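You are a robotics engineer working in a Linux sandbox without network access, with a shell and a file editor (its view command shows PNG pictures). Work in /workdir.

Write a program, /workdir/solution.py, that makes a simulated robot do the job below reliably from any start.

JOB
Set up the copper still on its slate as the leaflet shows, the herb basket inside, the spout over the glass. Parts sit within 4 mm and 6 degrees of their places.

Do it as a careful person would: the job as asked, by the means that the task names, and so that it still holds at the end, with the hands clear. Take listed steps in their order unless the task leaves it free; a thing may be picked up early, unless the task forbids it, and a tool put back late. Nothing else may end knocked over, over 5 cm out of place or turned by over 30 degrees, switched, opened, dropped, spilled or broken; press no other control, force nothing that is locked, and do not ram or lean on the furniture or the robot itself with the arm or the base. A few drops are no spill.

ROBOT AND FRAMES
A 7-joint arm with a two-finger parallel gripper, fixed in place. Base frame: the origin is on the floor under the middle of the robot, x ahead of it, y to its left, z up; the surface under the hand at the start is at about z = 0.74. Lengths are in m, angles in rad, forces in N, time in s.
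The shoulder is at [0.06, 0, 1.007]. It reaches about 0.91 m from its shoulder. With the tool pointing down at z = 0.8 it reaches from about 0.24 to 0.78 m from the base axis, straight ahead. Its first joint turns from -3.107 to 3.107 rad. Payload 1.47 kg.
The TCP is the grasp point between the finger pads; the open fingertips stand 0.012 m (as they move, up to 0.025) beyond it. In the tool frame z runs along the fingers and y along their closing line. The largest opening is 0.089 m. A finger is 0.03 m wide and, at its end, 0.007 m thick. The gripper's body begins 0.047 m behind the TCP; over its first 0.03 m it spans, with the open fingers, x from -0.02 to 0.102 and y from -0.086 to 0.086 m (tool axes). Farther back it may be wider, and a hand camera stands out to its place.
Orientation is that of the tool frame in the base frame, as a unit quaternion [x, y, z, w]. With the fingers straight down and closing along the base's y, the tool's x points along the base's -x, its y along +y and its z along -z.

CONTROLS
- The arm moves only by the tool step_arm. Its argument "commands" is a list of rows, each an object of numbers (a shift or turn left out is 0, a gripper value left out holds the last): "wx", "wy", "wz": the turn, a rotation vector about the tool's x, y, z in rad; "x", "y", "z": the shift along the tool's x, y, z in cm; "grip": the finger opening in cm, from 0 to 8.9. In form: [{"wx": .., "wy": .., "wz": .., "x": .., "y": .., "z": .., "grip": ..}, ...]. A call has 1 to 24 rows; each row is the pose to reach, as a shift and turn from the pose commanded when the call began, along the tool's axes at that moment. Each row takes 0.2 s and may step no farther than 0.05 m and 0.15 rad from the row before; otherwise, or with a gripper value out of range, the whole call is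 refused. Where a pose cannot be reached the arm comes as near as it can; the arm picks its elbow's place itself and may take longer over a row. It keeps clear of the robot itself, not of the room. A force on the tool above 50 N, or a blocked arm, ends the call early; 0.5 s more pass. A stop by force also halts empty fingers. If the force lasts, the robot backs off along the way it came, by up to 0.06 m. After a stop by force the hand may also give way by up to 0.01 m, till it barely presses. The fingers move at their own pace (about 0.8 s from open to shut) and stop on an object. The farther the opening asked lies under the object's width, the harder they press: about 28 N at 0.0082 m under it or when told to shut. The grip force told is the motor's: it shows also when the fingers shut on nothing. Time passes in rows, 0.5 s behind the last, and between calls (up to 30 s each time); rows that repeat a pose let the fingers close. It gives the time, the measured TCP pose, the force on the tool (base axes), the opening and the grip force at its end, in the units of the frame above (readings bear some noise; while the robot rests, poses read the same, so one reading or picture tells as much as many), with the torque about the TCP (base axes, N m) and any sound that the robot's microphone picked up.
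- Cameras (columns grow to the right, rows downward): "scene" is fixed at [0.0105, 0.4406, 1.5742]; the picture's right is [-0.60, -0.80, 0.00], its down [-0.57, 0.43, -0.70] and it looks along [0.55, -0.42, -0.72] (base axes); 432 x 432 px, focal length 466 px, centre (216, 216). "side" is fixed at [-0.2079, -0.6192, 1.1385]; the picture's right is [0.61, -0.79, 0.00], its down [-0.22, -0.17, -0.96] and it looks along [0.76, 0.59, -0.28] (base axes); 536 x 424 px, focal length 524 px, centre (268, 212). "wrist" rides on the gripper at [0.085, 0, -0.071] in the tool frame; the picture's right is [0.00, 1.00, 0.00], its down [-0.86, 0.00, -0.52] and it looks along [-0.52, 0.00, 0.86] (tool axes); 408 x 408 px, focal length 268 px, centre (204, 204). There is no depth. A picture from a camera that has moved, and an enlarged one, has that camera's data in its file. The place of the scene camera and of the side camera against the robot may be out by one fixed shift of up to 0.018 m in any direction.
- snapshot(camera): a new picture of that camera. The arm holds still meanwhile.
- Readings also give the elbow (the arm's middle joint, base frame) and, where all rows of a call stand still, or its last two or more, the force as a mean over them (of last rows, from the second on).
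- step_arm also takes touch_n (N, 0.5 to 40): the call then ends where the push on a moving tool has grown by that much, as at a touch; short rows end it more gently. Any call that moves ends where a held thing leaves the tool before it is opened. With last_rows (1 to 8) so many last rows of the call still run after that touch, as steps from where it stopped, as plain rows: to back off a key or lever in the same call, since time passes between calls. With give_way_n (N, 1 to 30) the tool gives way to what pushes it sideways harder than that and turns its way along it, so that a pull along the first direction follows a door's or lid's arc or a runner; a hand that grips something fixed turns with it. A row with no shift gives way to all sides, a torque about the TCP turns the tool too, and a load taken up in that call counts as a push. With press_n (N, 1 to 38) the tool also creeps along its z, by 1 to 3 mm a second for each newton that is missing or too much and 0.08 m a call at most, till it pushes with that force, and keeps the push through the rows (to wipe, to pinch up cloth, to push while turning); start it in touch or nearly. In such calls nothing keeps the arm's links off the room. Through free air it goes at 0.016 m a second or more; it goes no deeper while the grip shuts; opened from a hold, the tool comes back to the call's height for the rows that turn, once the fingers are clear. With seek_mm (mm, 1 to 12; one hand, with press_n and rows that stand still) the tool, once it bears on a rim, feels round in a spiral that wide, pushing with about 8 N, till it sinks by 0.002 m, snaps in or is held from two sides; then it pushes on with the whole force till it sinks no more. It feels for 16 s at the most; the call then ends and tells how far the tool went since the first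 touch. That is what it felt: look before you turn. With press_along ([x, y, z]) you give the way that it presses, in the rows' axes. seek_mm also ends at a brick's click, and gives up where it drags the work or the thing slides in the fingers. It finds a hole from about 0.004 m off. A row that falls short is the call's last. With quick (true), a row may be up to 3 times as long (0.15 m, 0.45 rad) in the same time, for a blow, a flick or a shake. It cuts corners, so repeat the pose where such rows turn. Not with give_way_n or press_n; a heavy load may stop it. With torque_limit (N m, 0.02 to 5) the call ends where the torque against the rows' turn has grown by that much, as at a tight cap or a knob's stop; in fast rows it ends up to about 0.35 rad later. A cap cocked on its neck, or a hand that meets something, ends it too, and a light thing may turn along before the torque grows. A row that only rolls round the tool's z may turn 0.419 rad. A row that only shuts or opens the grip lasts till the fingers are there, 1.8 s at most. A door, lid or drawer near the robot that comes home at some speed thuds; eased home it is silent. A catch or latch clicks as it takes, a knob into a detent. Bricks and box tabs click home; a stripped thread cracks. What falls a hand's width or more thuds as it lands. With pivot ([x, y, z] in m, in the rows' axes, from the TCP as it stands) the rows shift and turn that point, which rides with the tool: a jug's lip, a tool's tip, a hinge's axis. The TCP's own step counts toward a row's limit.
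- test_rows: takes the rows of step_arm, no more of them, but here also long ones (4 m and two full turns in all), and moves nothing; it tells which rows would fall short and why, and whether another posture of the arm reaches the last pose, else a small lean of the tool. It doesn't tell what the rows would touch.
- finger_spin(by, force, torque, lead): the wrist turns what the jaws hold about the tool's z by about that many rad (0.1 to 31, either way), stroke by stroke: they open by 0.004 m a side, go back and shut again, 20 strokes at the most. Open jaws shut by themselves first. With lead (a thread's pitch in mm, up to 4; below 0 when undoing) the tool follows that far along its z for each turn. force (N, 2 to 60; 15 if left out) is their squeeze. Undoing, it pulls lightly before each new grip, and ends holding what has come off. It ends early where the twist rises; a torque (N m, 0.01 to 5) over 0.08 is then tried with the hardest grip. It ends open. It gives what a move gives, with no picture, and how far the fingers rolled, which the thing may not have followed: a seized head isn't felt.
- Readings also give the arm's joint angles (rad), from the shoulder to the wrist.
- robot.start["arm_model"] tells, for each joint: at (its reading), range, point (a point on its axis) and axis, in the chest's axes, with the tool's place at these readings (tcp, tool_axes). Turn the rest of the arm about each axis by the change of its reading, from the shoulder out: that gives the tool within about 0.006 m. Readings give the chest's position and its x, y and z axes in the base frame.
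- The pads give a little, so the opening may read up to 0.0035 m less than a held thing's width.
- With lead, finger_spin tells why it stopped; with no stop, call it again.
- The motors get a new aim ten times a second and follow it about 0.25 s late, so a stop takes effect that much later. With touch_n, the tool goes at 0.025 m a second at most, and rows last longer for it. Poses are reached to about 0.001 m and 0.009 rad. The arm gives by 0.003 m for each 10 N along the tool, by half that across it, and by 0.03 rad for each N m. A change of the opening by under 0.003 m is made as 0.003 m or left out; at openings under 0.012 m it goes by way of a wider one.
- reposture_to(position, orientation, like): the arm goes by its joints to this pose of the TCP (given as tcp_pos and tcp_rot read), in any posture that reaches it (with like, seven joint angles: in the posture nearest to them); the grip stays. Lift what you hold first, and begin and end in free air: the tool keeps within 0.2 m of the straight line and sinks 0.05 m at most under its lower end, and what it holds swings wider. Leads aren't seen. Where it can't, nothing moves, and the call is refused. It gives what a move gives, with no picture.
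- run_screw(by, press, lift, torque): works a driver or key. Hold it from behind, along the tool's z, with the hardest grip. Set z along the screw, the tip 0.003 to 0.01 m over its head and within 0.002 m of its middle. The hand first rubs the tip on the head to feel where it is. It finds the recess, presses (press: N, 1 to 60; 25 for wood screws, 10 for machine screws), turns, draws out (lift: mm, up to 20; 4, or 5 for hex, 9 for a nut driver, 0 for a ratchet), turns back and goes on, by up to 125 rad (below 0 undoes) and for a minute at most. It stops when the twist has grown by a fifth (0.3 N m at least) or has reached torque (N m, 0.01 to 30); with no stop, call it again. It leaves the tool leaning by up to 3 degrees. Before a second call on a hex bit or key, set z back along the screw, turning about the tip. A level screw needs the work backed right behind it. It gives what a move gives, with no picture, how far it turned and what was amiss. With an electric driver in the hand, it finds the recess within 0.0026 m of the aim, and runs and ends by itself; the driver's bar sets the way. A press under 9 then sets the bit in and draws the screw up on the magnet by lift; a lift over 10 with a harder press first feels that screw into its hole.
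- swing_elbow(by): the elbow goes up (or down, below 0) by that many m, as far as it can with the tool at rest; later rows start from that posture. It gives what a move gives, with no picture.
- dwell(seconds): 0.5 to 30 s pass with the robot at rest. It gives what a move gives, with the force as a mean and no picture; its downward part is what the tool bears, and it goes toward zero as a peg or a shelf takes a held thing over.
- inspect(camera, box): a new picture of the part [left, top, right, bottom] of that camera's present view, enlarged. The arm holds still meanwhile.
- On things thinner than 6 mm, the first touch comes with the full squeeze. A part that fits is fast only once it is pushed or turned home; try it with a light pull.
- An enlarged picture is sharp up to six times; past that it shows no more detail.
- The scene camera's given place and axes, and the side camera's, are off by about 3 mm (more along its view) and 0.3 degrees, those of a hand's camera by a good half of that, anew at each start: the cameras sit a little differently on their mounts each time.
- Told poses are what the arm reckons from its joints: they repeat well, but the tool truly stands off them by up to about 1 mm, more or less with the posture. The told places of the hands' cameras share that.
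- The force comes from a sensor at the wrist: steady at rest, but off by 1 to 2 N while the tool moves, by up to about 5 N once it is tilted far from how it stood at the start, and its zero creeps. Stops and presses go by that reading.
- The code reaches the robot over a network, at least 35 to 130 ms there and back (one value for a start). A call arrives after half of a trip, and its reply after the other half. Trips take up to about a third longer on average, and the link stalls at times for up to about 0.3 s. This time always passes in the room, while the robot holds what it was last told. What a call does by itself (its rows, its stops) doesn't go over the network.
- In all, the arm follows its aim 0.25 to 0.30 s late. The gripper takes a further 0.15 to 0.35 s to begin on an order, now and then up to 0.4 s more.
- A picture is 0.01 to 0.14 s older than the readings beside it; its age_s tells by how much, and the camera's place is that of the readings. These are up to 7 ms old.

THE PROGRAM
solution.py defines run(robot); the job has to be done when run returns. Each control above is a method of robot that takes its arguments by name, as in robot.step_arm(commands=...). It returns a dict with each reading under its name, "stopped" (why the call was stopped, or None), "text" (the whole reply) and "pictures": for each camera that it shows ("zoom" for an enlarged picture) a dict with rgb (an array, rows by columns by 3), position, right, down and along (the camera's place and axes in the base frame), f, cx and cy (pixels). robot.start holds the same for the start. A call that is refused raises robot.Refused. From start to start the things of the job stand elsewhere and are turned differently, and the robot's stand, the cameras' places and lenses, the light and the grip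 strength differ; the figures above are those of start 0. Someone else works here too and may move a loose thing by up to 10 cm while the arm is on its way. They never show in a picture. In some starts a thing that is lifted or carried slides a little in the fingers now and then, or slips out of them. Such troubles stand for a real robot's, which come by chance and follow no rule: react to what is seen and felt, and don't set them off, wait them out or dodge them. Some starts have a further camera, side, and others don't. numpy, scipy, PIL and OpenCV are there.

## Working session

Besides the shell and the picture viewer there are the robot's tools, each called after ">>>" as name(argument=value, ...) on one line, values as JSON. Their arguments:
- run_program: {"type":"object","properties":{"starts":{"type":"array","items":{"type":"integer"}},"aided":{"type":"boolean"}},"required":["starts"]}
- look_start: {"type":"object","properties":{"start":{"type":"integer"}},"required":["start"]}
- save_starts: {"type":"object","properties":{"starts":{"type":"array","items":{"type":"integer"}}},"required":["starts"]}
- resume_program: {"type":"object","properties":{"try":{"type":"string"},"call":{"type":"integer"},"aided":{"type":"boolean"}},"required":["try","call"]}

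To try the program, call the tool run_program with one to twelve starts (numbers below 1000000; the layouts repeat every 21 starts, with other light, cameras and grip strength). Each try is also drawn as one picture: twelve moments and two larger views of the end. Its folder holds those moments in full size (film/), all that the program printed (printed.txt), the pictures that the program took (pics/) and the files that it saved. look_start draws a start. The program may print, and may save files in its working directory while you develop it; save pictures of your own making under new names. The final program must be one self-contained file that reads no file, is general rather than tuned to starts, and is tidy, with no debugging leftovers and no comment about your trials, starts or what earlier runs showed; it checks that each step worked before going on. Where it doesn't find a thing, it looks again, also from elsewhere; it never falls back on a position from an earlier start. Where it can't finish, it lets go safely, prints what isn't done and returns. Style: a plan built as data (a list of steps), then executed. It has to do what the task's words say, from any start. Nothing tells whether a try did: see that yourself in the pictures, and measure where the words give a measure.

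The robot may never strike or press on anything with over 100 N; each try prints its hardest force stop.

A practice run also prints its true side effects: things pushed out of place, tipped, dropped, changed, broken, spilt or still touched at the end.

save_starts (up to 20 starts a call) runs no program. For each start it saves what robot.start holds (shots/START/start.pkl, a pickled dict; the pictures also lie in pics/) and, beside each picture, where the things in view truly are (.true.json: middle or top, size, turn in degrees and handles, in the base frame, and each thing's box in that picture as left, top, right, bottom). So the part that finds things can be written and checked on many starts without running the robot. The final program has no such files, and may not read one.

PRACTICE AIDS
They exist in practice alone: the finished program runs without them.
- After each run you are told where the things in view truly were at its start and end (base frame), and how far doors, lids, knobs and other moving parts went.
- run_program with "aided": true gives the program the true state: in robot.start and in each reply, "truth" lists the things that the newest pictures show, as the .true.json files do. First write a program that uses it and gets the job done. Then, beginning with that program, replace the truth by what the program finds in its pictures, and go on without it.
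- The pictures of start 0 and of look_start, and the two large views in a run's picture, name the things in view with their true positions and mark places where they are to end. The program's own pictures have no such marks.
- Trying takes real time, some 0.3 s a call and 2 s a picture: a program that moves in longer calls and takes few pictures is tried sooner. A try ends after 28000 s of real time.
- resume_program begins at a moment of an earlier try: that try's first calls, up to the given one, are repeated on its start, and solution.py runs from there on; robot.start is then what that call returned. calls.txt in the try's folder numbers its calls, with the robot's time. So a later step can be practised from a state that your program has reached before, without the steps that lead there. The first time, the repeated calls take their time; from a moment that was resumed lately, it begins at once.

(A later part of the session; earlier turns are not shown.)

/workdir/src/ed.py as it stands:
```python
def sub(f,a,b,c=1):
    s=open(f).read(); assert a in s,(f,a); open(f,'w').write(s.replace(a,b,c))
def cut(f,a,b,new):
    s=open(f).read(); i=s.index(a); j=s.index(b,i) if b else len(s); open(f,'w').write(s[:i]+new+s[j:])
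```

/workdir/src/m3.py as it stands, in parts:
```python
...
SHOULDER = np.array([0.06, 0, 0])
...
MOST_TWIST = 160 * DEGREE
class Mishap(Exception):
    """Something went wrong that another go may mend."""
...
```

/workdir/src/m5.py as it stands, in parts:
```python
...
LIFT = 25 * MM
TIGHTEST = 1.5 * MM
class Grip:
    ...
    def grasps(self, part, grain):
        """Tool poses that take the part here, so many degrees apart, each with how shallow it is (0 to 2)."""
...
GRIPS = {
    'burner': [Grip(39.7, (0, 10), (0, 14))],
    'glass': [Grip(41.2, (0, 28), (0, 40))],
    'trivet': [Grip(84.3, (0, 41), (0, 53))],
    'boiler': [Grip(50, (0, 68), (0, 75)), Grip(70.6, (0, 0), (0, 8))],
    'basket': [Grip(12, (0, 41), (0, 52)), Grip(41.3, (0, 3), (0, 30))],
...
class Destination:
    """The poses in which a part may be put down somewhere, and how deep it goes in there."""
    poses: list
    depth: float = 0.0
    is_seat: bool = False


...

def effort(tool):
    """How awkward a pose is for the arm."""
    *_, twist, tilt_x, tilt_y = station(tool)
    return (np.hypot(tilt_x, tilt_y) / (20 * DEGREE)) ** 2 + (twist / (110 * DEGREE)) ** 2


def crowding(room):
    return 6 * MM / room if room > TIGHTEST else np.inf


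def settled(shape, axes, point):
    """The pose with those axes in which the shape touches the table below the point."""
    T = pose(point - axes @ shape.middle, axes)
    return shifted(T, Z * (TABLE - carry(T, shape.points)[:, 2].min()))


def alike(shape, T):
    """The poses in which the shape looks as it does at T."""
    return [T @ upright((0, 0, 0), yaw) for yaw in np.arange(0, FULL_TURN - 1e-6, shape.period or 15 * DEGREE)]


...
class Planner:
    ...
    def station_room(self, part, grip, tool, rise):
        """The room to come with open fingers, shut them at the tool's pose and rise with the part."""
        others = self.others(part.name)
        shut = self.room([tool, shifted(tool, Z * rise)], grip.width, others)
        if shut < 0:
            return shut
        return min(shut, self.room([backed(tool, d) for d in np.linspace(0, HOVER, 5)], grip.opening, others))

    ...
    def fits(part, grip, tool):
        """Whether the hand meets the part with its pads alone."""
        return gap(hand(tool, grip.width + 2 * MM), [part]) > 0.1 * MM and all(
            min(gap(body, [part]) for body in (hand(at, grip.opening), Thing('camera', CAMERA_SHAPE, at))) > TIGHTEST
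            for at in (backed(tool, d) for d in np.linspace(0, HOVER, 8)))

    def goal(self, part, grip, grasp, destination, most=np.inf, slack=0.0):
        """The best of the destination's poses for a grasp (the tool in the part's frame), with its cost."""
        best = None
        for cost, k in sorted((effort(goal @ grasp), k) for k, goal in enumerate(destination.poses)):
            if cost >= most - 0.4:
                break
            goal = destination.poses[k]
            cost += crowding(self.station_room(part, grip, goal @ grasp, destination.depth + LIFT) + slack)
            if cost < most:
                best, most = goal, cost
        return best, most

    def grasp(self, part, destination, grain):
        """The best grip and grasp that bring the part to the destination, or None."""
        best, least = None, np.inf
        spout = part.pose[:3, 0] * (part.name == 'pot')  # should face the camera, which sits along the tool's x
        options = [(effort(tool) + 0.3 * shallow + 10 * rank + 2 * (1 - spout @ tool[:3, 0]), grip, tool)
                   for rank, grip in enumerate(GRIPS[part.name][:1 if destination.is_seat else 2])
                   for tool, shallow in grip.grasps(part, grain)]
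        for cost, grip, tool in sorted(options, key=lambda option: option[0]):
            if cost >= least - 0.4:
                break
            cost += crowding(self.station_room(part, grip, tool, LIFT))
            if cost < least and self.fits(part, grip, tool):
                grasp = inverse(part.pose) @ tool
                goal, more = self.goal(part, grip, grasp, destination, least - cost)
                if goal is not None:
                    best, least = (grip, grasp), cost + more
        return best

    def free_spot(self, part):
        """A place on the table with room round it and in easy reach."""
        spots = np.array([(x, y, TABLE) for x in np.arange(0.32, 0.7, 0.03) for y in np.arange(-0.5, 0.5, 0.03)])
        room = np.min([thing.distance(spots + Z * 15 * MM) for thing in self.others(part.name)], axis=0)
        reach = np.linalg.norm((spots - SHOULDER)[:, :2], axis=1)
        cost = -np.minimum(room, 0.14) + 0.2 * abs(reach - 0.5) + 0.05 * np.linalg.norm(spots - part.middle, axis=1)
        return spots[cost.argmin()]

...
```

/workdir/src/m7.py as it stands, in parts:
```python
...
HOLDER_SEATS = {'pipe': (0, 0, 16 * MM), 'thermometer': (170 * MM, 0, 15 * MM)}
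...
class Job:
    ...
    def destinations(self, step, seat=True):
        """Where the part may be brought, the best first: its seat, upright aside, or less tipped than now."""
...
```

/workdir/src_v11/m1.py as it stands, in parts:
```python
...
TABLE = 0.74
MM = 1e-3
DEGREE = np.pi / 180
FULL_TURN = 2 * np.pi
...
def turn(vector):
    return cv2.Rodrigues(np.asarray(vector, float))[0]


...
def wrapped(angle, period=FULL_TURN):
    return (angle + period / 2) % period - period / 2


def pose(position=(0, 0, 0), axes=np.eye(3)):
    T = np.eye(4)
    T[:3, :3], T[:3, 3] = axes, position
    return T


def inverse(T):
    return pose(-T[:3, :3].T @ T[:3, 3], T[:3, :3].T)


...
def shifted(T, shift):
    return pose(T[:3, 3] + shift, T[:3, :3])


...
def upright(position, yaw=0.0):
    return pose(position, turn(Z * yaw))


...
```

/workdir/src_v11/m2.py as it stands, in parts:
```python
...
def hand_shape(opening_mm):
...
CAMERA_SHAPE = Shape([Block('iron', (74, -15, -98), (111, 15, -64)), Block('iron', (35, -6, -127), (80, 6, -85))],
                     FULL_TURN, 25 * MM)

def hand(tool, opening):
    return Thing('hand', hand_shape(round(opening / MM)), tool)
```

```bash
cd /workdir/src; cat m6.py; cat tail.py build.py ed.py t_lie.py t_plan.py
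```

```text
from m5 import *
# ---------------------------------------------------------------- finding things on the table

AREA_LOW, AREA_HIGH = np.array([0.22, -0.72]), np.array([0.96, 0.72])
COARSE_CELL = 4 * MM
FOUND = 0.18


def table_tone(views):
    spots = np.array([(x, y, TABLE) for x in np.arange(0.3, 0.8, 0.02) for y in np.arange(-0.5, 0.5, 0.02)])
    table = Thing('table', None, None)
    return np.median(np.concatenate([
        sample(view.tone, view.project(spots)[None])[0][view.shows(table, spots)] for view in views]), axis=0)


def facing(thing, eye):
    """Which points of the thing's skin face the eye, hidden by no other part of it."""
    points, normals = thing.points, thing.shape.normals @ thing.pose[:3, :3].T
    shown = (unit(eye - points) * normals).sum(1) > 0.35
    shown[shown] = ~thing.hides(points[shown], eye)
    return shown


def thinned(chosen, most):
    """The indices of at most so many of the chosen, spread without a pattern."""
    return np.random.default_rng(0).permutation(np.flatnonzero(chosen))[:most]


def ranked(scored):
    """The items of pairs (score, item), the best first."""
    return [item for _, item in sorted(scored, key=lambda pair: -pair[0])]


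def peaks(score, cell, count, spacing):
    """The highest points of a map of the table, each as its score and place."""
    score, reach = score.copy(), int(spacing / cell) + 1
    for _ in range(count):
        i, j = np.unravel_index(score.argmax(), score.shape)
        yield score[i, j], np.r_[AREA_LOW + np.array([i, j]) * cell, 0]
        score[max(i - reach, 0):i + reach, max(j - reach, 0):j + reach] = -np.inf


def distinct(things, count):
    """The first so many of the things that do not lie alike."""
    kept = []
    for thing in things:
        if len(kept) < count and all(
                np.dot(apart(thing.pose, other.pose), [1, thing.shape.radius]) > 0.5 * thing.shape.radius
                for other in kept):
            kept.append(thing)
    return kept


class Finder:
    """Looks for things in several views at once, by their edges and their colours."""

    def __init__(self, views, tone):
        self.views = views
        self.likeness = [{colour: view.likeness(colour, tone) for colour in COLOURS} for view in views]
        for view, likeness in zip(views, self.likeness):
            # Steel is as grey as the table, but richer in edges.
            edges = np.linalg.norm(view.edge_field(0), axis=-1)
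            likeness['detail'] = likeness['steel'] * cv2.GaussianBlur(edges, (0, 0), 2) ** 2

    @staticmethod
    def uncovered(view, bare=None):
        """1 where the picture shows no known thing, or only one of the bare colour; else 0."""
        mask = np.ones(view.rgb.shape[:2], np.float32)
        for thing in view.screens:
            for solid in thing.shape.solids:
                points = carry(thing.pose, np.concatenate([p for p, _ in solid.skin(thing.shape.radius / 8)]))
                points = points[(points - view.eye) @ view.camera[:3, 2] > 0.02]
                if len(points) and solid.colour != bare:
                    cv2.fillConvexPoly(mask, cv2.convexHull(view.project(points).astype(np.int32)), 0)
        return cv2.erode(mask, np.ones((3, 3)))

    def layer(self, kind, height, cell, masks):
        """A map of a colour, or of edges, in the level plane at that height: the mean of the views."""
        size = tuple(((AREA_HIGH - AREA_LOW) / cell).astype(int))
        total, count = 0, 1e-3
        for view, likeness, mask in zip(self.views, self.likeness, masks):
            lens = np.array([[view.f, 0, view.centre[0]], [0, view.f, view.centre[1]], [0, 0, 1]])
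            plane = np.c_[X * cell, Y * cell, np.r_[AREA_LOW, height] - view.eye]
            if kind == 'edge':
                field = view.edge_field(0.7 * cell * view.scale(np.r_[view.eye[:2], height]))
                c, s = doubled(unit(view.camera[None, :2, 0]))[0]
                image = field @ np.float32([[c, s], [s, -c]])
            else:
                image = likeness[kind][..., None]
            seen = cv2.warpPerspective(np.dstack([mask, image * mask[..., None]]),
                                       lens @ view.camera[:3, :3].T @ plane, size,
                                       flags=cv2.INTER_LINEAR | cv2.WARP_INVERSE_MAP)
            total, count = total + seen[..., 1:], count + seen[..., :1]
        return (total / count).transpose(2, 1, 0)

    def guesses(self, name):
        """The thing standing upright in its likeliest poses, if the views look straight down."""
        shape = SHAPES[name]
        cell = np.clip(shape.radius / 20, 2.5 * MM, 6 * MM)
        masks = [self.uncovered(view) for view in self.views]
        border, size = int(shape.radius / cell) + 2, ((AREA_HIGH - AREA_LOW) / cell).astype(int)

        @functools.lru_cache(maxsize=None)
        def padded(kind, level):
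            layer = self.layer(kind, TABLE + level * 2 * cell, cell, masks)
            return np.pad(layer, ((0, 0), (border, border), (border, border)))

        def at(kind, point):
            i, j = np.round(point[:2] / cell).astype(int) + border
            return padded(kind, round((point[2] - TABLE) / (2 * cell)))[:, i:i + size[0], j:j + size[1]]

        thing = Thing(name, shape, settled(shape, np.eye(3), np.zeros(3)))
        edges, directions = shape.edges(shape.middle + Z, shape.radius / 15)
        level = thinned((abs(directions[:, 2]) < 0.9) & (edges[:, 2] < 0.14), 100)
        skin = thinned(facing(thing, thing.middle + Z) & (shape.points[:, 2] < 0.14), 60)
        yaws = np.arange(0, shape.period or 1e-9, max(8 * MM / shape.radius, 2 * DEGREE))
        if name == 'leaflet':
            yaws = yaws[abs(wrapped(yaws + 90 * DEGREE)) < 45 * DEGREE]  # it faces the robot
        found = []
        for yaw in yaws:
            T = upright((0, 0, 0), yaw) @ thing.pose
            normals = doubled(unit(np.cross(Z, directions[level] @ T[:3, :3].T)[:, :2])).astype(np.float32)
            edge = sum(np.tensordot(n, at('edge', p), 1) for p, n in zip(carry(T, edges[level]), normals))
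            colour = sum(at(c, p)[0] for p, c in zip(carry(T, shape.points[skin]), shape.colours[skin]))
            found += [(score, Thing(name, shape, shifted(T, place)))
                      for score, place in peaks(edge * colour, cell, 3, shape.radius)]
        return distinct(ranked(found), 5)

    def rating(self, thing):
        """How well the thing's edges and colours agree with the views."""
        edges, colours = [np.zeros(20)], [np.zeros(20)]
        for view, likeness in zip(self.views, self.likeness):
            _, pixels, normals = view.edges(thing, thing.shape.radius / 15)
            if len(pixels):
                edges.append((sample(view.edge_field(0), pixels[None])[0] * doubled(normals)).sum(1))
            shown = facing(thing, view.eye)
            shown[shown] = view.shows(thing, thing.points[shown])
            for colour in set(thing.shape.colours[shown]):
                pixels = view.project(thing.points[shown & (thing.shape.colours == colour)])
                colours.append(sample(likeness[colour], pixels[None])[0])
        return np.concatenate(edges).mean() * np.concatenate(colours).mean()

    def slid_home(self, thing):
        """The thing moved on its level to where it fits the views."""
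        views = [view for view in self.views if view.shows(thing, thing.points[::20]).mean() > 0.2]
        twists = twist_grid((shift_by(X * 1.5 * MM), 5), (shift_by(Y * 1.5 * MM), 5),
                            (turn_by(Z * 2 * MM / thing.shape.radius), 0 if thing.shape.round else 5))
        thing = thing.moved(search([thing], views, twists, thing.middle, 2 * MM))
        thing = thing.moved(best_spin(thing, views))
        return thing.moved(refine([thing], views, on_table(3 * MM, 3 * DEGREE), thing.middle)[0])

    def best(self, things):
        """The one of the things that rates best, if it rates as found; else None."""
        rated = [(self.rating(thing), thing) for thing in things]
        trace('find', [things[0].name], None, rated, max(score for score, _ in rated), None)
        return next(iter(ranked([pair for pair in rated if pair[0] > FOUND])), None)

    def stray_colours(self):
        """For each part, a map of where its colour shows on the table or slate, apart from known things."""
        masks = [self.uncovered(view, bare='slate') for view in self.views]
        kinds = {name: SHAPES[name].solids[0].colour.replace('steel', 'detail') for name in GRIPS}
        maps = {kind: cv2.GaussianBlur(self.layer(kind, TABLE + 15 * MM, COARSE_CELL, masks)[0], (0, 0), 3.5)
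                for kind in set(kinds.values())}
        return {name: maps[kind] for name, kind in kinds.items()}

    def turned_home(self, thing):
        """The thing moved and turned any way to where it fits the views."""
        for grain in np.array([3, 3, 1.5, 0.8]) * np.clip(thing.shape.radius / 40, MM, 1.7 * MM):
            twists = twist_grid(*((twist, 1) for twist in any_way(grain, 1.5 * grain / thing.shape.radius)))
            for _ in range(4):
                step = twists[agreement([thing], self.views, twists, thing.middle, grain).argmax()]
                thing = thing.moved(motion_of(step, thing.middle))
                if not step.any():
                    break
            thing = thing.moved(best_spin(thing, self.views) if grain < 2 * MM else np.eye(4))
        return thing.moved(refine([thing], self.views, any_way(2 * MM, 3 * DEGREE), thing.middle)[0])

    def fallen(self, name, point, tilts):
        """The thing in its likeliest poses near the point, from a search with each of the tilts."""
        shape, found = SHAPES[name], []
        grain = np.clip(shape.radius / 10, 3 * MM, 6 * MM)
        shifts = twist_grid((shift_by(X * grain), 7), (shift_by(Y * grain), 7), (shift_by(Z * 9 * MM), 1))
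        shifts += shift_by(Z * 9 * MM)
        for tilt in tilts:
            level = shape.round and not 0.05 < lean(tilt) < 3.1
            for yaw in [0] if level else np.arange(0, 360, 15) * DEGREE:
                thing = Thing(name, shape, settled(shape, turn(Z * yaw) @ tilt[:3, :3], point))
                scores = agreement([thing], self.views, shifts, thing.middle, grain, by_chance=0.1)
                found.append((scores.max(), thing.moved(pose(shifts[scores.argmax(), :3]))))
        return distinct(ranked(found), 8)

# ======== development only
import pickle as _pickle, time as _time, traceback as _tb
np.set_printoptions(precision=2, suppress=True, linewidth=170)
_NAMES = {'burner': 'spirit burner', 'glass': 'collecting glass', 'trivet': 'iron trivet', 'boiler': 'copper boiler', 'basket': 'herb basket', 'dome': 'onion dome', 'pot': 'cooling pot', 'pipe': 'swan neck pipe', 'thermometer': 'thermometer', 'slate': 'slate still base', 'holder': 'pipe holder', 'leaflet': 'copper still leaflet'}
_LOG = []; _TRUTH = {}; _TRACE = []
_OUT = [None]
def _say(*a):
    print(*a, file=_OUT[0], flush=True)
def _true_pose(name, t):
    s = SHAPES[name]; R = turn(Z * t['yaw'] * DEGREE); c = np.array(t['centre'])
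    off = {'pot': (.018, 0), 'pipe': (.06, 0), 'holder': (.085, 0), 'trivet': (0, .0033)}.get(name, (0, 0))
    p = c - R @ np.r_[off, 0]; p[2] = t['foot_top_z'][0]
    return pose(p, R)
def _true_middle(name):
    s = SHAPES[name]; return np.r_[{'pot': (.018, 0), 'pipe': (.06, 0), 'holder': (.085, 0), 'trivet': (0, .0033), 'leaflet': s.middle[:2]}.get(name, (0, 0)), s.middle[2]]
_look = Job.look
def _look2(s, *a, **k):
    v = _look(s, *a, **k); v.call = len(_LOG) - 1; v.opening = s.arm.opening; return v
Job.look = _look2
class _Rec:
    def __init__(s, robot):
        s.r = robot; s.start = robot.start; s.Refused = robot.Refused; s.keep('start', {}, robot.start)
    def keep(s, name, kw, rep):
        for t in rep.get('truth') or []: _TRUTH[t['name']] = t
        rep = dict(rep)
        if rep.get('pictures'): rep['pictures'] = {k: {**v, 'rgb': cv2.imencode('.png', np.asarray(v['rgb'], np.uint8))[1]} for k, v in rep['pictures'].items()}
        _LOG.append((name, kw, rep))
        if rep.get('stopped') and 'touch_n' not in kw: _say('   STOP', len(_LOG) - 1, name, rep['stopped'])
        if rep.get('heard'): _say('   SOUND', len(_LOG) - 1, rep['heard'])
    def __getattr__(s, name):
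        def call(**kw):
            rep = getattr(s.r, name)(**kw); s.keep(name, kw, rep); return rep
        return call
def trace(what, names, view, motion, share, job):
    out = ''
    if what == 'find':
        t = _TRUTH.get(_NAMES[names[0]]); best = max(motion, key=lambda p: p[0])[1]
        out = 'all %s leans %s' % (np.array([r[0] for r in motion]), [round(lean(r[1].pose) / DEGREE) for r in motion])
        if t: out += ' err %s yaw %.1f tilt %.0f/%s' % ((carry(best.pose, _true_middle(names[0])) - t['centre']) / MM, wrapped(heading(best.pose) - t['yaw'] * DEGREE, best.shape.period or 1e-9) / DEGREE, lean(best.pose) / DEGREE, t['tilt'])
        motion = None
    elif what in ('study', 'seek'):
        t = _TRUTH.get(_NAMES[names[0]]); views, a, b = motion; motion = None
        out = 'true %s %s ' % (np.array(t['centre']) / MM, t['tilt']) + (str(a / MM) if what == 'study' else ' '.join('%.2f %s' % (s, p[:2] / MM) for s, p in a))
        _TRACE.append(dict(call=len(_LOG) - 1, what=what, names=names, truth=t, tone=job.tone, point=a, more=[h.pose for h in b] if what == 'study' else b, views=[(v.call, v.camera, v.screens[0].pose, v.opening) for v in views], poses={k: v.pose.copy() for k, v in job.things.items()}))
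    else: th = job.things.get(names[0])
    if what in ('measure', 'load'):
        new = motion @ th.pose; R = job.arm.tool[:3, :3] if what == 'load' else np.eye(3)
        out = 'd %s r %s' % ((new[:3, 3] - th.pose[:3, 3]) @ R / MM, turn_vector(motion[:3, :3]) @ R / DEGREE)
        t = _TRUTH.get(_NAMES[names[0]])
        if t: out += ' err %s yaw %.1f tilt %.1f/%s' % ((carry(new, _true_middle(names[0])) - t['centre']) / MM, wrapped(heading(new) - t['yaw'] * DEGREE, th.shape.period or 1e-9) / DEGREE, lean(new) / DEGREE, t['tilt'])
    elif what == 'calibrate': out = '%s %s' % (motion[:3, 3] / MM, turn_vector(motion[:3, :3]) / DEGREE)
    elif what == 'gripped': share *= 1000; out = 'station %s' % (station(job.arm.tool) / [DEGREE, 1, 1, DEGREE, DEGREE, DEGREE])
    elif motion is not None: out = str(motion)
    if what == 'MISHAP': t = _TRUTH.get(_NAMES[names[0]], {}); print(names[0], out[:60]); out += ' tcp %s w %.1f true %s %s' % (job.arm.tool[:3, 3] * 1000, job.arm.opening * 1000, t.get('centre'), t.get('tilt'))
    _say('%3d %-9s %-12s %.2f %s' % (len(_LOG) - 1, what, names[0] + '+' * (len(names) > 1), share, out))
    if view is not None: _TRACE.append(dict(call=view.call, what=what, truth=_TRUTH.get(_NAMES[names[0]]), names=list(names), camera=view.camera, motion=motion, share=share, poses={k: v.pose.copy() for k, v in job.things.items()}, tool=job.arm.tool, opening=job.arm.opening))
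_run = run
def run(robot):
    t0 = _time.process_time(); _OUT[0] = open('trace.txt', 'w')
    try: _run(_Rec(robot))
    except Exception: _say(_tb.format_exc()); print(_tb.format_exc().splitlines()[-1])
    finally:
        print('calls', len(_LOG), 'cpu %.0f' % (_time.process_time() - t0), 'sim %.0f' % max(r[2].get('time', 0) for r in _LOG))
        _pickle.dump(dict(log=_LOG, trace=_TRACE), open('log.pkl', 'wb'))
import re,sys,glob
final='final' in sys.argv
parts=[]
for f in sorted(glob.glob('/workdir/src/m[0-9].py')):
    s=open(f).read()
    s=re.sub(r'^from m\d import \*\n','',s)
    parts.append(s.rstrip()+'\n')
s='\n\n'.join(parts)
if final: s=re.sub(r'^ *trace\(.*\n','',s,flags=re.M)
else: s+=open('/workdir/src/tail.py').read()
open('/workdir/solution.py','w').write(s)
print(len(s.split('\n')),'lines')
for a in sys.argv[1:]:
    if a.endswith('.py'): open('/workdir/solution.py','a').write(open(a).read())
def sub(f,a,b,c=1):
    s=open(f).read(); assert a in s,(f,a); open(f,'w').write(s.replace(a,b,c))
def cut(f,a,b,new):
    s=open(f).read(); i=s.index(a); j=s.index(b,i) if b else len(s); open(f,'w').write(s[:i]+new+s[j:])
from t_plan import *
rng=np.random.default_rng(int(sys.argv[2])); job=setup(int(sys.argv[1]))
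for step in PLAN:
    p=job.things[step.part]; at=p.middle
    if step.part=='pipe': at=job.planner.free_spot(p)
    if len(sys.argv)<4 or step.part in sys.argv[3:]:
      for T in p.shape.rests()[1:3 if step.part=='pipe' else 9]:
        p.pose=settled(p.shape,turn(Z*rng.uniform(0,7))@T[:3,:3],at); show(job,step)
    p.pose=job.goal(step)
import sys,pickle,time,glob,json; sys.path.insert(0,'/workdir')
import solution as S; from solution import *
class R: pass
def setup(s):
    r=R(); r.start=pickle.load(open(f'../shots/{s}/start.pkl','rb')); job=Job(r)
    seen={}
    for f in glob.glob(f'../shots/{s}/pics/*.true.json'):
        for t in json.load(open(f))['things']: seen[t['name']]=t
    job.things.update({k:Thing(k,SHAPES[k],S._true_pose(k,seen[v])) for k,v in S._NAMES.items() if v in seen})
    if 'slate' not in job.things: return None
    job.things.setdefault('holder',Thing('holder',SHAPES['holder'],shifted(job.things['pipe'].pose,-Z*.016)))
    job.things.setdefault('leaflet',Thing('leaflet',SHAPES['leaflet'],upright((job.things['slate'].pose[0,3]+.295,job.things['slate'].pose[1,3],TABLE),-np.pi/2)))
    return job
D=[DEGREE,1,1,DEGREE,DEGREE,DEGREE]
def show(job,step):
    t=time.time(); p=job.things[step.part]
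    try: grip,grasp=job.choose(step)
    except Mishap as e: print('%-12s %3.0f NONE'%(step.part,lean(p.pose)/DEGREE),p.middle,'%.1fs'%(time.time()-t)); return None
    job.grip=grip; job.load=p.moved(inverse(p.pose@grasp)); dest,goal=job.destination(step,True); job.load=None
    print('%-12s %3.0f->%3.0f w%2.0f %s'%(step.part,lean(p.pose)/DEGREE,lean(goal)/DEGREE,grip.width/MM,'seat' if dest.is_seat else 'park'),station(p.pose@grasp)/D,station(goal@grasp)/D,'%.1f %.1f  %.1fs'%(job.planner.station_room(p,grip,p.pose@grasp,LIFT)/MM,job.planner.station_room(p,grip,goal@grasp,LIFT)/MM,time.time()-t),flush=True)
    return goal
if __name__=='__main__':
  for s in map(int,sys.argv[1:]):
    job=setup(s)
    if not job: continue
    print('start',s)
    for step in PLAN: show(job,step); job.things[step.part].pose=job.goal(step)
```

```bash
cd /workdir/src; cat m7.py
```

```text
from m6 import *
# ---------------------------------------------------------------- the job

@dataclass
class Step:
    """A part and its seat. Each joint is (what bears it, a point of that, the part's point that rests there)."""
    part: str
    task: str
    joints: list
    depth: float


ORIGIN = (0, 0, 0)
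PLAN = [
    Step('burner', 'burner in the big ring', [('slate', (-80, 0, 18), ORIGIN)], 6 * MM),
    Step('glass', 'glass in the end ring', [('slate', (106, 0, 18), ORIGIN)], 6 * MM),
    Step('trivet', 'trivet in its three sockets', [('slate', (-80, 0, 18), ORIGIN)], 11 * MM),
    Step('boiler', 'boiler on the trivet', [('trivet', (0, 0, 56), (0, 0, 12))], 12 * MM),
    Step('basket', 'herb basket in the boiler', [('boiler', (0, 0, 78), (0, 0, 34))], 34 * MM),
    Step('dome', 'dome on the boiler', [('boiler', (0, 0, 66), ORIGIN)], 33 * MM),
    Step('pot', 'cooling pot in its stand, spout over the glass', [('slate', (40, 0, 68), ORIGIN)], 9 * MM),
    Step('pipe', 'pipe in dome and pot', [('dome', (0, 0, 72), (0, 0, 51)), ('pot', (0, 0, 95), (120, 0, 14))],
         14 * MM),
    Step('thermometer', 'thermometer in the pipe', [('pipe', (0, 0, 93), (0, 0, 18))], 18 * MM),
]

HOLDER_SEATS = {'pipe': (0, 0, 16 * MM), 'thermometer': (170 * MM, 0, 15 * MM)}

# From these stops the hand's camera looks straight down.
SURVEY = [tool_at(bearing * DEGREE, radius, 1.1, tilt_y=-31 * DEGREE)
          for radius, bearings in ((0.55, (-50, -30, -10, 10, 30, 50)), (0.36, (55, 20, -20, -55)))
          for bearing in bearings]
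SECOND_SURVEY = [shifted(stop, -0.04 * Z - 0.07 * X) for stop in SURVEY[:6]]
AT_REST = tool_at(0, 0.3, 1.12)
BIGGEST_FIRST = ['holder', 'pipe', 'boiler', 'pot', 'dome', 'trivet', 'basket', 'burner', 'glass', 'thermometer']
CONFIRMED = 0.45
GOES = 10


class Job:
    def __init__(self, robot):
        self.robot = robot
        self.arm = Arm(robot)
        self.things = {}
        self.planner = Planner(self.arm, self.things)
        self.built = ['slate']
        self.lost = set()
        self.grip = self.load = self.tone = self.clutter = None
        self.lens = lens = robot.start['pictures']['wrist']
        axes = Rotation.from_matrix(np.c_[lens['right'], lens['down'], lens['along']]).as_matrix()
        self.mount = inverse(self.arm.tool) @ pose(lens['position'], axes)

    # ---- looking

    def look(self, points=None, margin=0.0):
        """A new view, enlarged round the points if any are given."""
        self.arm.rest()
        tool = self.arm.tool
        camera, screens = tool @ self.mount, [hand(tool, self.arm.opening), *self.things.values()]
        if points is None:
            return View(self.robot.snapshot(camera='wrist')['pictures']['wrist'], camera, screens)
        whole = View(self.lens, camera, screens)
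        pixels = whole.project(points)
        low, high = np.clip([pixels.min(0), pixels.max(0)], 0, whole.size)
        side = (high - low).max() + 2 * margin * whole.scale(points.mean(0))
        side = int(np.clip(side, whole.size.min() / 6, whole.size.min()))
        left, top = np.clip((low + high - side) / 2, 0, whole.size - side).astype(int).tolist()
        reply = self.robot.inspect(camera='wrist', box=[left, top, left + side, top + side])
        return View(reply['pictures']['zoom'], camera, screens)

    def views_from(self, stops, points=None, margin=0.0):
        views = []
        for stop in stops:
            self.travel(stop, WIDEST)
            views.append(self.look(points, margin))
        return views

    def shift(self, names, motion):
        for name in names:
            self.things[name].pose = motion @ self.things[name].pose

    def measure(self, names, span):
        """Looks at things that stand together and refits them within the span; tells whether they showed."""
        things = [self.things[name] for name in names]
        view = self.look(np.concatenate([thing.points for thing in things]), span + 5 * MM)
        first, pivot, grain = things[0], things[0].middle, span / 8
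        radius, standing = first.shape.radius, lean(first.pose) < 0.05
        turns = 0 if first.shape.round and standing else round(min(span, 0.2 * radius) / grain)
        twists = twist_grid((shift_by(X * grain), 8), (shift_by(Y * grain), 8), (turn_by(Z * grain / radius), turns))
        start = search(things, [view], twists, pivot, grain)
        start = best_spin(first.moved(start), [view]) @ start
        motion, share = refine(things, [view], on_table(3 * MM, 3 * DEGREE), pivot, start)
        trace('measure', names, view, motion, share, self)
        if share > CONFIRMED:
            self.shift(names, motion)
        return share > CONFIRMED

    def spot(self, name, views):
        """Finds a standing thing in views from above, or else in further ones."""
        for stops in ([], SECOND_SURVEY):
            views += self.views_from(stops)
            finder = Finder(views, self.tone)
            thing = finder.best([finder.slid_home(guess) for guess in self.usual(name) + finder.guesses(name)])
            if thing:
                self.things[name] = thing
                for view in views:
                    view.screens.append(thing)
                return
        raise Mishap(f'the {name} is nowhere to be seen')

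    def usual(self, name):
        """The part in its place on the holder, if it has one."""
        if name not in HOLDER_SEATS:
            return []
        return [Thing(name, SHAPES[name], self.things['holder'].pose @ pose(HOLDER_SEATS[name]))]

    def calibrate(self):
        """Measures the slate from all sides, and with it how the camera sits on the hand."""
        slate, sightings = self.things['slate'], []
        stops = self.planner.viewpoints(slate.middle, 0.3, self.mount, (-110, -40, 40, 110))
        for view in self.views_from(stops, slate.points, 10 * MM):
            seen, share = sighted(slate, view)
            trace('measure', ['slate'], view, seen.pose @ inverse(slate.pose), share, self)
            if share > CONFIRMED:
                sightings.append((view, seen))
        if len(sightings) < 2:
            raise Mishap('the slate does not show clearly')
        slate.pose, error = calibrate(slate, sightings)
        self.mount = self.mount @ error
        trace('calibrate', ['slate'], view, error, 0, self)
        return error

    def survey(self):
        """Finds all that stands on the table."""
        self.arm.set_opening(WIDEST)
        self.arm.move(line(self.arm.tool, shifted(self.arm.tool, Z * (1.1 - self.arm.tool[2, 3])), 30 * MM))
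        self.arm.reposture(SURVEY[0])
        views = self.views_from(SURVEY)
        self.tone = table_tone(views)
        self.spot('slate', views)
        self.spot('leaflet', views)
        error = self.calibrate()
        for view in views:
            view.camera = view.camera @ error
        for name in BIGGEST_FIRST:
            self.spot(name, views)
        self.clutter = Finder(views, self.tone).stray_colours()

    def study(self, name, point, hints):
        """Looks closely at a place; gives the part if it is there, however it lies."""
        shape = SHAPES[name]
        stops = self.planner.viewpoints(point, 0.24, self.mount, (-120, 0, 120))
        finder = Finder(self.views_from(stops, point[None], shape.radius + 25 * MM), self.tone)
        trace('study', [name], None, (finder.views, point, hints), 0, self)
        leanings = [pose(axes=turn(X * tilt * DEGREE) @ turn(Z * roll * DEGREE))
                    for tilt in range(20, 180, 20) for roll in ([0] if shape.round else range(0, 360, 45))]
        near = [hint for hint in hints if np.linalg.norm(hint.middle - point) < 30 * MM]
        for tilts in (shape.rests(), leanings):
            thing = finder.best([finder.turned_home(guess) for guess in near + finder.fallen(name, point, tilts)])
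            if thing and refine([thing], finder.views, any_way(MM, DEGREE), thing.middle)[1] > CONFIRMED:
                if lean(thing.pose) < 3 * DEGREE:
                    thing.pose = shifted(upright(thing.middle, heading(thing.pose)) @ pose(-shape.middle), 0)
                return thing
        return None

    def seek(self, step):
        """Looks for a part that is not where it was thought to be: close by, then everywhere."""
        name, last = step.part, self.things.pop(step.part)
        hints = self.usual(name) + [replace(last, pose=self.goal(step))]
        stops = ranked([(-np.linalg.norm(stop[:3, 3] - last.middle), stop) for stop in SURVEY])
        cells = np.moveaxis(np.indices(self.clutter[name].shape), 0, -1) * COARSE_CELL + AREA_LOW
        nearness = 1 / (1 + (np.linalg.norm(cells - last.middle[:2], axis=-1) / 0.25) ** 2)
        views = []
        try:
            for more in (stops[:4], stops[4:]):
                views += self.views_from(more)
                finder = Finder(views, self.tone)
                new = finder.stray_colours()[name] - cv2.dilate(self.clutter[name], np.ones((3, 3)))
                places = [(score, place + Z * (TABLE + 20 * MM))
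                          for score, place in peaks(new * nearness, COARSE_CELL, 2, 40 * MM)]
                places += [(1, hint.middle) for hint in hints if finder.rating(finder.slid_home(hint)) > FOUND]
                trace('seek', [name], None, (views, places, self.clutter[name]), 0, self)
                for point in ranked(places):
                    thing = self.study(name, point, hints)
                    if thing:
                        last = thing
                        self.lost.discard(name)
                        return
            raise Mishap(f'the {name} is nowhere to be seen')
        finally:
            self.things[name] = last

    # ---- handling

    def travel(self, target, opening=None):
        if self.load:
            self.arm.move(self.planner.way(target, self.arm.opening, self.load))
            self.things[self.load.name].pose = self.arm.tool @ self.load.pose
        else:
            self.arm.move(self.planner.way(target, max(opening, self.arm.opening)))
            if abs(opening - self.arm.opening) > 2 * MM:
                self.arm.set_opening(opening)

    def goal(self, step):
        """The part's pose on its seat, from where its bearers stand now."""
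        seats = np.array([carry(self.things[name].pose, np.array(at) * MM) for name, at, _ in step.joints])
        own = np.mean([point for _, _, point in step.joints], axis=0) * MM
        span = seats[-1] - seats[0]
        yaw = np.arctan2(span[1], span[0]) if len(seats) > 1 else heading(self.things['slate'].pose)
        return upright(seats.mean(0) - turn(Z * yaw) @ own, yaw)

    def destinations(self, step, seat=True):
        """Where the part may be brought, the best first: its seat, upright aside, or less tipped than now."""
        part = self.things[step.part]
        shape, spot, tipped = part.shape, self.planner.free_spot(part), lean(part.pose)
        yaws = [turn(Z * yaw * DEGREE) for yaw in range(0, 360, 20)]
        if seat and (tipped < 0.4 or step.part in HOLDER_SEATS):
            yield Destination(alike(shape, self.goal(step)), step.depth, True)
        for home in self.usual(step.part):
            yield Destination(alike(shape, home.pose), 18 * MM)
        if step.part not in HOLDER_SEATS:
            yield Destination([settled(shape, yaw, spot) for yaw in yaws])
        for tilt, drop in itertools.product((70 * DEGREE, 85 * DEGREE), (0, 12 * MM)):
            if tilt < tipped - 0.3:
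                yield Destination([shifted(settled(shape, yaw @ turn(X * tilt) @ roll, spot), Z * drop)
                                   for yaw in yaws[::2] for roll in yaws])
        for drop in (0, 12 * MM):
            yield Destination([shifted(settled(shape, yaw @ part.pose[:3, :3], spot), Z * drop) for yaw in yaws])

    def choose(self, step):
        """The grip and grasp that get the part farthest."""
        for destination in self.destinations(step):
            for grain in (15, 5):
                choice = self.planner.grasp(self.things[step.part], destination, grain)
                if choice:
                    return choice
        raise Mishap(f'there is no way to take the {step.part}')

    def destination(self, step, seat):
        """The best destination for the part as it lies in the fingers, and its pose there."""
        for destination in self.destinations(step, seat):
            goal, _ = self.planner.goal(self.load, self.grip, inverse(self.load.pose), destination, slack=MM)
            if goal is not None:
                return destination, goal
        raise Mishap(f'there is no place for the {step.part}')

    def pick(self, step):
        name, part = step.part, self.things[step.part]
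        for _ in range(3):
            planned = part.pose
            self.grip, grasp = self.choose(step)
            self.travel(backed(planned @ grasp, HOVER), self.grip.opening)
            self.lost.add(name)
            if not self.measure([name], 12 * MM):
                raise Mishap(f'the {name} is not where it was')
            if np.dot(apart(planned, part.pose), [1, 0.05]) < 6 * MM:
                break
        grip, tool = self.grip, part.pose @ grasp
        try:
            self.arm.move(line(self.arm.tool, backed(tool, HOVER - 10 * MM), 10 * MM))
            self.arm.move(line(self.arm.tool, tool, 5 * MM), touch_n=4)
            self.arm.settle(tool)
            if not self.measure([name], 3 * MM):
                raise Mishap(f'the {name} is not between the fingers')
            self.arm.set_opening(grip.width - 12 * MM)
            trace('gripped', [name], None, None, self.arm.opening, self)
            if abs(self.arm.opening - grip.width) > 3.5 * MM:
                raise Mishap(f'the fingers missed the {name}')
        except Mishap:
            self.arm.set_opening(grip.opening)
            self.arm.follow(line(self.arm.tool, backed(tool, HOVER), 10 * MM))
            raise
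        self.load = part.moved(inverse(self.arm.tool))
        self.load.pose[1, 3] -= carry(self.load.pose, grip.low)[1]  # the fingers centre it
        self.arm.move(line(self.arm.tool, shifted(self.arm.tool, Z * LIFT), 8 * MM))

    def holding(self):
        return bool(self.load) and self.arm.opening > max(self.grip.width - 5 * MM, 2 * MM)

    def check_load(self):
        """Measures how the part lies in the fingers; gives the view, or None if it does not show."""
        name, grip = self.load.name, self.grip
        part = self.things[name]
        view = self.look(self.load.moved(self.arm.tool).points, 12 * MM)
        part.pose = self.arm.tool @ self.load.pose
        if not self.holding():
            raise Mishap(f'the {name} slipped out')
        x, y, z = self.arm.tool[:3, :3].T
        pivot, axis = carry(part.pose, (grip.low + grip.high) / 2), part.pose[:3, :3] @ grip.axis
        freedom = [shift_by(x * 2 * MM), shift_by(z * 2 * MM), shift_by(y * 0.3 * MM), turn_by(y * 2 * DEGREE),
                   turn_by(axis * 2 * DEGREE), turn_by(np.cross(axis, y) * 0.3 * DEGREE)]
        twists = twist_grid((shift_by(x * MM), 7), (shift_by(z * 1.5 * MM), 7), (turn_by(y * 2 * DEGREE), 6))
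        starts = np.eye(4), search([part], [view], twists, pivot, MM)
        motion, share = max((refine([part], [view], freedom, pivot, start) for start in starts),
                            key=lambda fit: fit[1])
        trace('load', [name], view, motion, share, self)
        if share < CONFIRMED:
            return None
        self.shift([name], motion)
        self.load = part.moved(inverse(self.arm.tool))
        return view

    def aim(self, goal, height=0.0):
        """The tool's pose that holds the load that high over the goal."""
        return shifted(goal, Z * height) @ inverse(self.load.pose)

    def lower(self, home):
        """Lowers the load till it bears; tells whether the tool has got home."""
        short = np.inf
        while True:
            before, (x, y, z) = short, self.arm.tool[:3, 3]
            below = pose((x, y, home[2, 3] - 3 * MM), self.arm.tool[:3, :3])
            stopped = self.arm.follow(line(self.arm.tool, below, MM), touch_n=4)
            short = self.arm.tool[2, 3] - home[2, 3]
            trace('lowered', [self.load.name], None, stopped and stopped[:50], short / MM, self)
            if not self.holding():
                raise Mishap(f'the {self.load.name} slipped out')
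            if short < 2 * MM or short > before - 0.7 * MM:
                return short < 2.5 * MM

    def release(self):
        """Opens the fingers and draws the hand back."""
        self.things[self.load.name].pose = self.arm.tool @ self.load.pose
        self.load = None
        self.arm.set_opening(self.grip.opening)
        self.arm.follow(line(self.arm.tool, backed(self.arm.tool, HOVER), 10 * MM))

    def seat(self, step, goal):
        """Puts the load on its seat; tells whether it went home."""
        def sitting():
            return nearest_alike(self.load.moved(self.arm.tool), self.goal(step))

        self.travel(self.aim(goal, step.depth + LIFT))
        if not self.measure(self.built, 6 * MM):
            before = self.things.pop('slate').pose
            self.spot('slate', self.views_from(SURVEY[1:5]))
            self.shift(self.built[1:], self.things['slate'].pose @ inverse(before))
            raise Mishap('the slate was not where it had been')
        self.check_load()
        for _ in range(3):
            self.arm.move(line(self.arm.tool, self.aim(sitting(), step.depth + 4 * MM), 8 * MM))
            view = self.check_load()
            if not view:
                return False
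            for name, at, _ in step.joints:
                bearer = self.things[name]
                motion, share = refine([bearer], [view], on_table(0.5 * MM, 0.1 * DEGREE), carry(bearer.pose, np.array(at) * MM))
                trace('measure', [name], view, motion, share, self)
                if share > CONFIRMED:
                    self.shift([name], motion)
            self.arm.settle(self.aim(sitting(), step.depth + 4 * MM))
            if self.lower(self.aim(sitting())):
                return True
        self.arm.move(line(self.arm.tool, shifted(self.arm.tool, Z * (step.depth + 4 * MM)), 5 * MM))
        return False

    def put_aside(self, destination, goal):
        name = self.load.name
        self.travel(self.aim(goal, destination.depth + LIFT))
        self.check_load()
        self.arm.move(line(self.arm.tool, self.aim(goal, destination.depth + 8 * MM), 8 * MM))
        self.lower(self.aim(goal))
        self.release()
        if lean(goal) < 0.05:
            self.things[name].pose = goal
            self.lost.discard(name)

    def go(self, step):
        """One go at a step, from wherever the last one ended; tells whether the part now sits."""
        if not self.holding():
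            self.load = None
            if step.part in self.lost:
                self.seek(step)
            self.pick(step)
        self.check_load()
        destination, goal = self.destination(step, seat=True)
        if destination.is_seat and self.seat(step, goal):
            self.release()
            part = self.things[step.part]
            part.pose = goal = nearest_alike(part, self.goal(step))
            return self.measure([step.part], 5 * MM) and np.dot(apart(goal, part.pose), [1, 0.03]) < 4 * MM
        self.put_aside(*self.destination(step, seat=False))
        return False

    def do(self, step):
        for _ in range(GOES):
            try:
                if self.go(step):
                    self.built.append(step.part)
                    return
            except Mishap as mishap:
                trace('MISHAP', [step.part], None, mishap, 0, self)
                self.arm.rest()
        raise Mishap(f'the {step.part} would not go to its seat')


def run(robot):
    job = Job(robot)
    job.survey()
    for step in PLAN:
        job.do(step)
    job.travel(AT_REST, WIDEST)
    job.look()
```

```bash
cd /workdir/src; cat > /tmp/e1.py <<'E'
import sys; sys.path.insert(0,'/workdir/src')
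from ed import *
f='m5.py'
cut(f,'def effort(tool):','def crowding(room)','''def effort(tools, opening):
    """How awkward each of the poses is for the arm; endless where the hand would meet the table."""
    T = np.moveaxis(tools, 0, -1)
    twist = wrapped(np.arctan2(T[1, 0] + T[0, 1], T[0, 0] - T[1, 1]) - np.arctan2(T[1, 3], T[0, 3] - SHOULDER[0]))
    tilt = np.arccos(np.clip(-T[2, 2], -1, 1))
    lowest = T[2, 3] + (hand_corners(round(opening / MM)) @ T[2, :3]).min(0)
    possible = (lowest > TABLE + TIGHTEST) & (abs(twist) < MOST_TWIST) & (tilt < 90 * DEGREE)
    return np.where(possible, (tilt / (20 * DEGREE)) ** 2 + (twist / (110 * DEGREE)) ** 2, np.inf)


''')
cut(f,'    def goal(self, part, grip','    def free_spot','''    def goal(self, part, grip, grasp, destination, most=np.inf, slack=0.0):
        """The best of the destination's poses for a grasp (the tool in the part's frame), with its cost."""
        best, efforts = None, effort(destination.poses @ grasp, grip.opening)
        for k in efforts.argsort()[:24 if destination.is_seat else 8]:
            if efforts[k] >= most - 0.4:
                break
            goal = destination.poses[k]
            cost = efforts[k] + crowding(self.station_room(part, grip, goal @ grasp, destination.depth + LIFT) + slack)
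            if cost < most:
                best, most = goal, cost
        return best, most

    def grasp(self, part, destination, grain):
        """The best grip and grasp that bring the part to the destination, or None."""
        options = []
        spout = part.pose[:3, 0] * (part.name == 'pot')  # should face the camera, which sits along the tool's x
        for rank, grip in enumerate(GRIPS[part.name][:1 if destination.is_seat else 2]):
            tools, shallows = map(np.array, zip(*grip.grasps(part, grain)))
            costs = effort(tools, grip.opening) + 0.3 * shallows + 10 * rank + 2 * (1 - tools[:, :3, 0] @ spout)
            for cost, tool in zip(costs[costs < np.inf], tools[costs < np.inf]):
                grasp = inverse(part.pose) @ tool
                options.append((cost + effort(destination.poses @ grasp, grip.opening).min(), cost, grip, grasp))
        best, least = None, np.inf
        for hope, cost, grip, grasp in sorted(options, key=lambda option: option[0]):
            if hope >= 0.9 * least - 0.4:
                break
            crowded = crowding(self.station_room(part, grip, part.pose @ grasp, LIFT))
            if hope + crowded < least and self.fits(part, grip, part.pose @ grasp):
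                goal, more = self.goal(part, grip, grasp, destination, least - cost - crowded)
                if goal is not None:
                    best, least = (grip, grasp), cost + crowded + more
        return best

''')
sub(f,'''    poses: list
''','''    poses: np.ndarray
''')
sub(f,'''    return [T @ upright((0, 0, 0), yaw) for yaw in np.arange(0, FULL_TURN - 1e-6, shape.period or 15 * DEGREE)]''',
'''    return T @ [upright((0, 0, 0), yaw) for yaw in np.arange(0, FULL_TURN - 1e-6, shape.period or 15 * DEGREE)]''')
sub('m2.py','''def hand(tool, opening):''','''@functools.lru_cache(maxsize=None)
def hand_corners(opening_mm):
    points = np.r_[hand_shape(opening_mm).points, CAMERA_SHAPE.points]
    return points[ConvexHull(points).vertices]


def hand(tool, opening):''')
f='m7.py'
cut(f,"        if step.part not in HOLDER_SEATS:\n            yield Destination([settled","    def destination(self","""        if step.part not in HOLDER_SEATS:
            yield aside(yaws)
        for tilt, drop in itertools.product((70 * DEGREE, 85 * DEGREE), (0, 12 * MM)):
            if tilt < tipped - 0.3:
                yield aside([yaw @ turn(X * tilt) @ roll for yaw in yaws[::2] for roll in yaws], drop)
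        for drop in (0, 12 * MM):
            yield aside([yaw @ part.pose[:3, :3] for yaw in yaws], drop)

    def choose(self, step):
        \"\"\"The grip and grasp that get the part farthest.\"\"\"
        for destination, grain in itertools.product(self.destinations(step), (15, 5)):
            choice = self.planner.grasp(self.things[step.part], destination, grain)
            if choice:
                return choice
        raise Mishap(f'there is no way to take the {step.part}')

""")
sub(f,"""        part = self.things[step.part]
        shape, spot, tipped""","""        def aside(attitudes, drop=0.0):
            return Destination(np.array([shifted(settled(shape, axes, spot), Z * drop) for axes in attitudes]))

        part = self.things[step.part]
        shape, spot, tipped""")
E
python /tmp/e1.py && python build.py && timeout 500 python t_plan.py 0 1; ls ../runs; cat dbg.py
```

```text
1673 lines
start 0
burner         0->  0 w40 seat [ -3.88   0.62   0.78 -20.12   0.     0.  ] [ 9.27  0.5   0.79 20.73  0.    0.  ] 12.0 6.0  8.6s
glass          0->  0 w41 seat [3.08 0.59 0.79 2.92 0.   0.  ] [-12.21   0.5    0.81 -62.79   0.     0.  ] 23.3 13.9  1.0s
trivet         0->  0 w84 seat [ 28.79   0.55   0.79 -27.79   0.     0.  ] [ 9.27  0.5   0.81 -9.27  0.    0.  ] 40.9 27.5  0.2s
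boiler         0->  0 w50 seat [ 26.61   0.73   0.83   6.39   0.   -15.  ] [  9.33   0.5    0.9    5.67   0.   -15.  ] 50.0 50.0  0.2s
basket         0->  0 w12 seat [16.13  0.65  0.81 13.87  0.    0.  ] [9.27 0.5  0.91 5.73 0.   0.  ] 32.0 7.0  2.5s
dome           0->  0 w19 seat [-45.     0.56   0.82   6.     0.     0.  ] [9.27 0.5  0.95 5.73 0.   0.  ] 50.0 25.0  0.2s
pot            0->  0 w56 seat [   1.24    0.31    0.82 -128.24    0.      0.  ] [ -4.67   0.49   0.88 -25.33   0.     0.  ] 50.0 26.5  0.2s
pipe           0->  0 w10 seat [-16.68   0.68   0.85 -70.32   0.     0.  ] [  2.51   0.49   0.98 -92.51   0.     0.  ] 35.1 36.7  0.1s
thermometer    0->  0 w30 seat [-35.87   0.66   0.79  76.87   0.     0.  ] [  9.27   0.5    1.01 -84.27   0.     0.  ] 21.0 9.2  0.2s
start 1
burner         0->  0 w40 seat [-25.64   0.36   0.78  -7.36   0.     0.  ] [ 3.5   0.49  0.79 26.5   0.    0.  ] 12.0 6.0  10.3s
glass          0 NONE [ 0.83 -0.3   0.76] 42.7s
trivet         0->  0 w84 seat [ 21.8    0.49   0.79 -46.8    0.     0.  ] [ 3.5   0.49  0.81 -3.5   0.    0.  ] 40.9 27.5  0.3s
boiler         0->  0 w50 seat [15.08  0.64  0.83  4.92  0.    0.  ] [ 3.5   0.49  0.89 -3.5   0.    0.  ] 50.0 50.0  0.2s
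basket         0->  0 w12 seat [ 32.95   0.72   0.81  -0.95  -0.   -15.  ] [  3.47   0.5    0.91  -3.47   0.   -15.  ] 40.7 7.5  1.5s
dome           0->  0 w19 seat [-40.2    0.83   0.83  -0.8   -0.   -45.  ] [  3.54   0.49   0.95  -3.54   0.   -45.  ] 50.0 24.3  0.6s
pot            0->  0 w56 seat [ -8.39   0.65   0.82 -71.61   0.     0.  ] [-10.41   0.5    0.88 -49.59   0.     0.  ] 28.2 45.9  0.2s
pipe           0->  0 w10 seat [-27.61   0.66   0.85 -69.39   0.     0.  ] [ -3.33   0.49   0.98 -86.67   0.     0.  ] 35.1 36.7  0.1s
thermometer    0->  0 w30 seat [-44.17   0.59   0.79 -75.83   0.     0.  ] [ 3.5   0.49  1.01 71.5   0.    0.  ] 21.0 9.2  0.3s
002_start0
003_start0
004_start0
005_start0
006_start0
007_start0
008_start0
009_start0
009_start1
009_start2
009_start3
010_start0
010_start1
010_start2
010_start3
011_start2
011_start4
011_start5
011_start6
011_start7
011_start8
import sys,pickle,glob; sys.path[:0]=['/workdir','/workdir/dev']
import solution as S; from solution import *
from mont import mont
def load(run):
    a,b=str(run).split('_'); f=f'/workdir/runs/{int(a):03d}_start{b}/log.pkl'; d=pickle.load(open(f,'rb'))
    return d
def picture(d,call):
    p=list(d['log'][call][2]['pictures'].values())[0] if call else d['log'][0][2]['pictures']['wrist']
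    return {**p,'rgb':cv2.imdecode(p['rgb'],cv2.IMREAD_COLOR)}
def view_of(d,t):
    things={k:Thing(k,SHAPES[k],T.copy()) for k,T in t['poses'].items()}
    return View(picture(d,t['call']),t['camera'],[hand(t['tool'],t['opening']),*things.values()]),things
def overlay(view,things,up=1,gain=1.15):
    im=np.clip(view.rgb*gain,0,255).astype(np.uint8)
    if up!=1: im=cv2.resize(im,None,fx=up,fy=up,interpolation=cv2.INTER_CUBIC)
    for th in things:
        p,px,n=view.edges(th,np.clip(8/view.scale(th.middle),1e-3,6e-3))
        w=view.edge_terms(th,th.middle,.5e-3)[2]
        for u,k in zip(px,w): cv2.circle(im,tuple(np.round(((u+.5)*up-.5)*16).astype(int)),16,(0,255,255) if k>.4 else (255,0,255),-1,cv2.LINE_AA,4)
    return im
if __name__=='__main__':
    d=load(sys.argv[1]); ims=[];lab=[]
    for c in map(int,sys.argv[2:]):
        ts=[t for t in d['trace'] if t['call']==c]
        if not ts: ims.append(picture(d,c)['rgb']); lab.append(str(c)); continue
        t=ts[0]; v,th=view_of(d,t)
        ims.append(overlay(v,[th[n].moved(t['motion']) for n in t['names']])); lab.append('%d %s %.2f'%(c,t['what'],t['share']))
    mont(ims,'/workdir/pics/m.png',min(3,len(ims)) if len(ims)<10 else 4,1,lab)
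```

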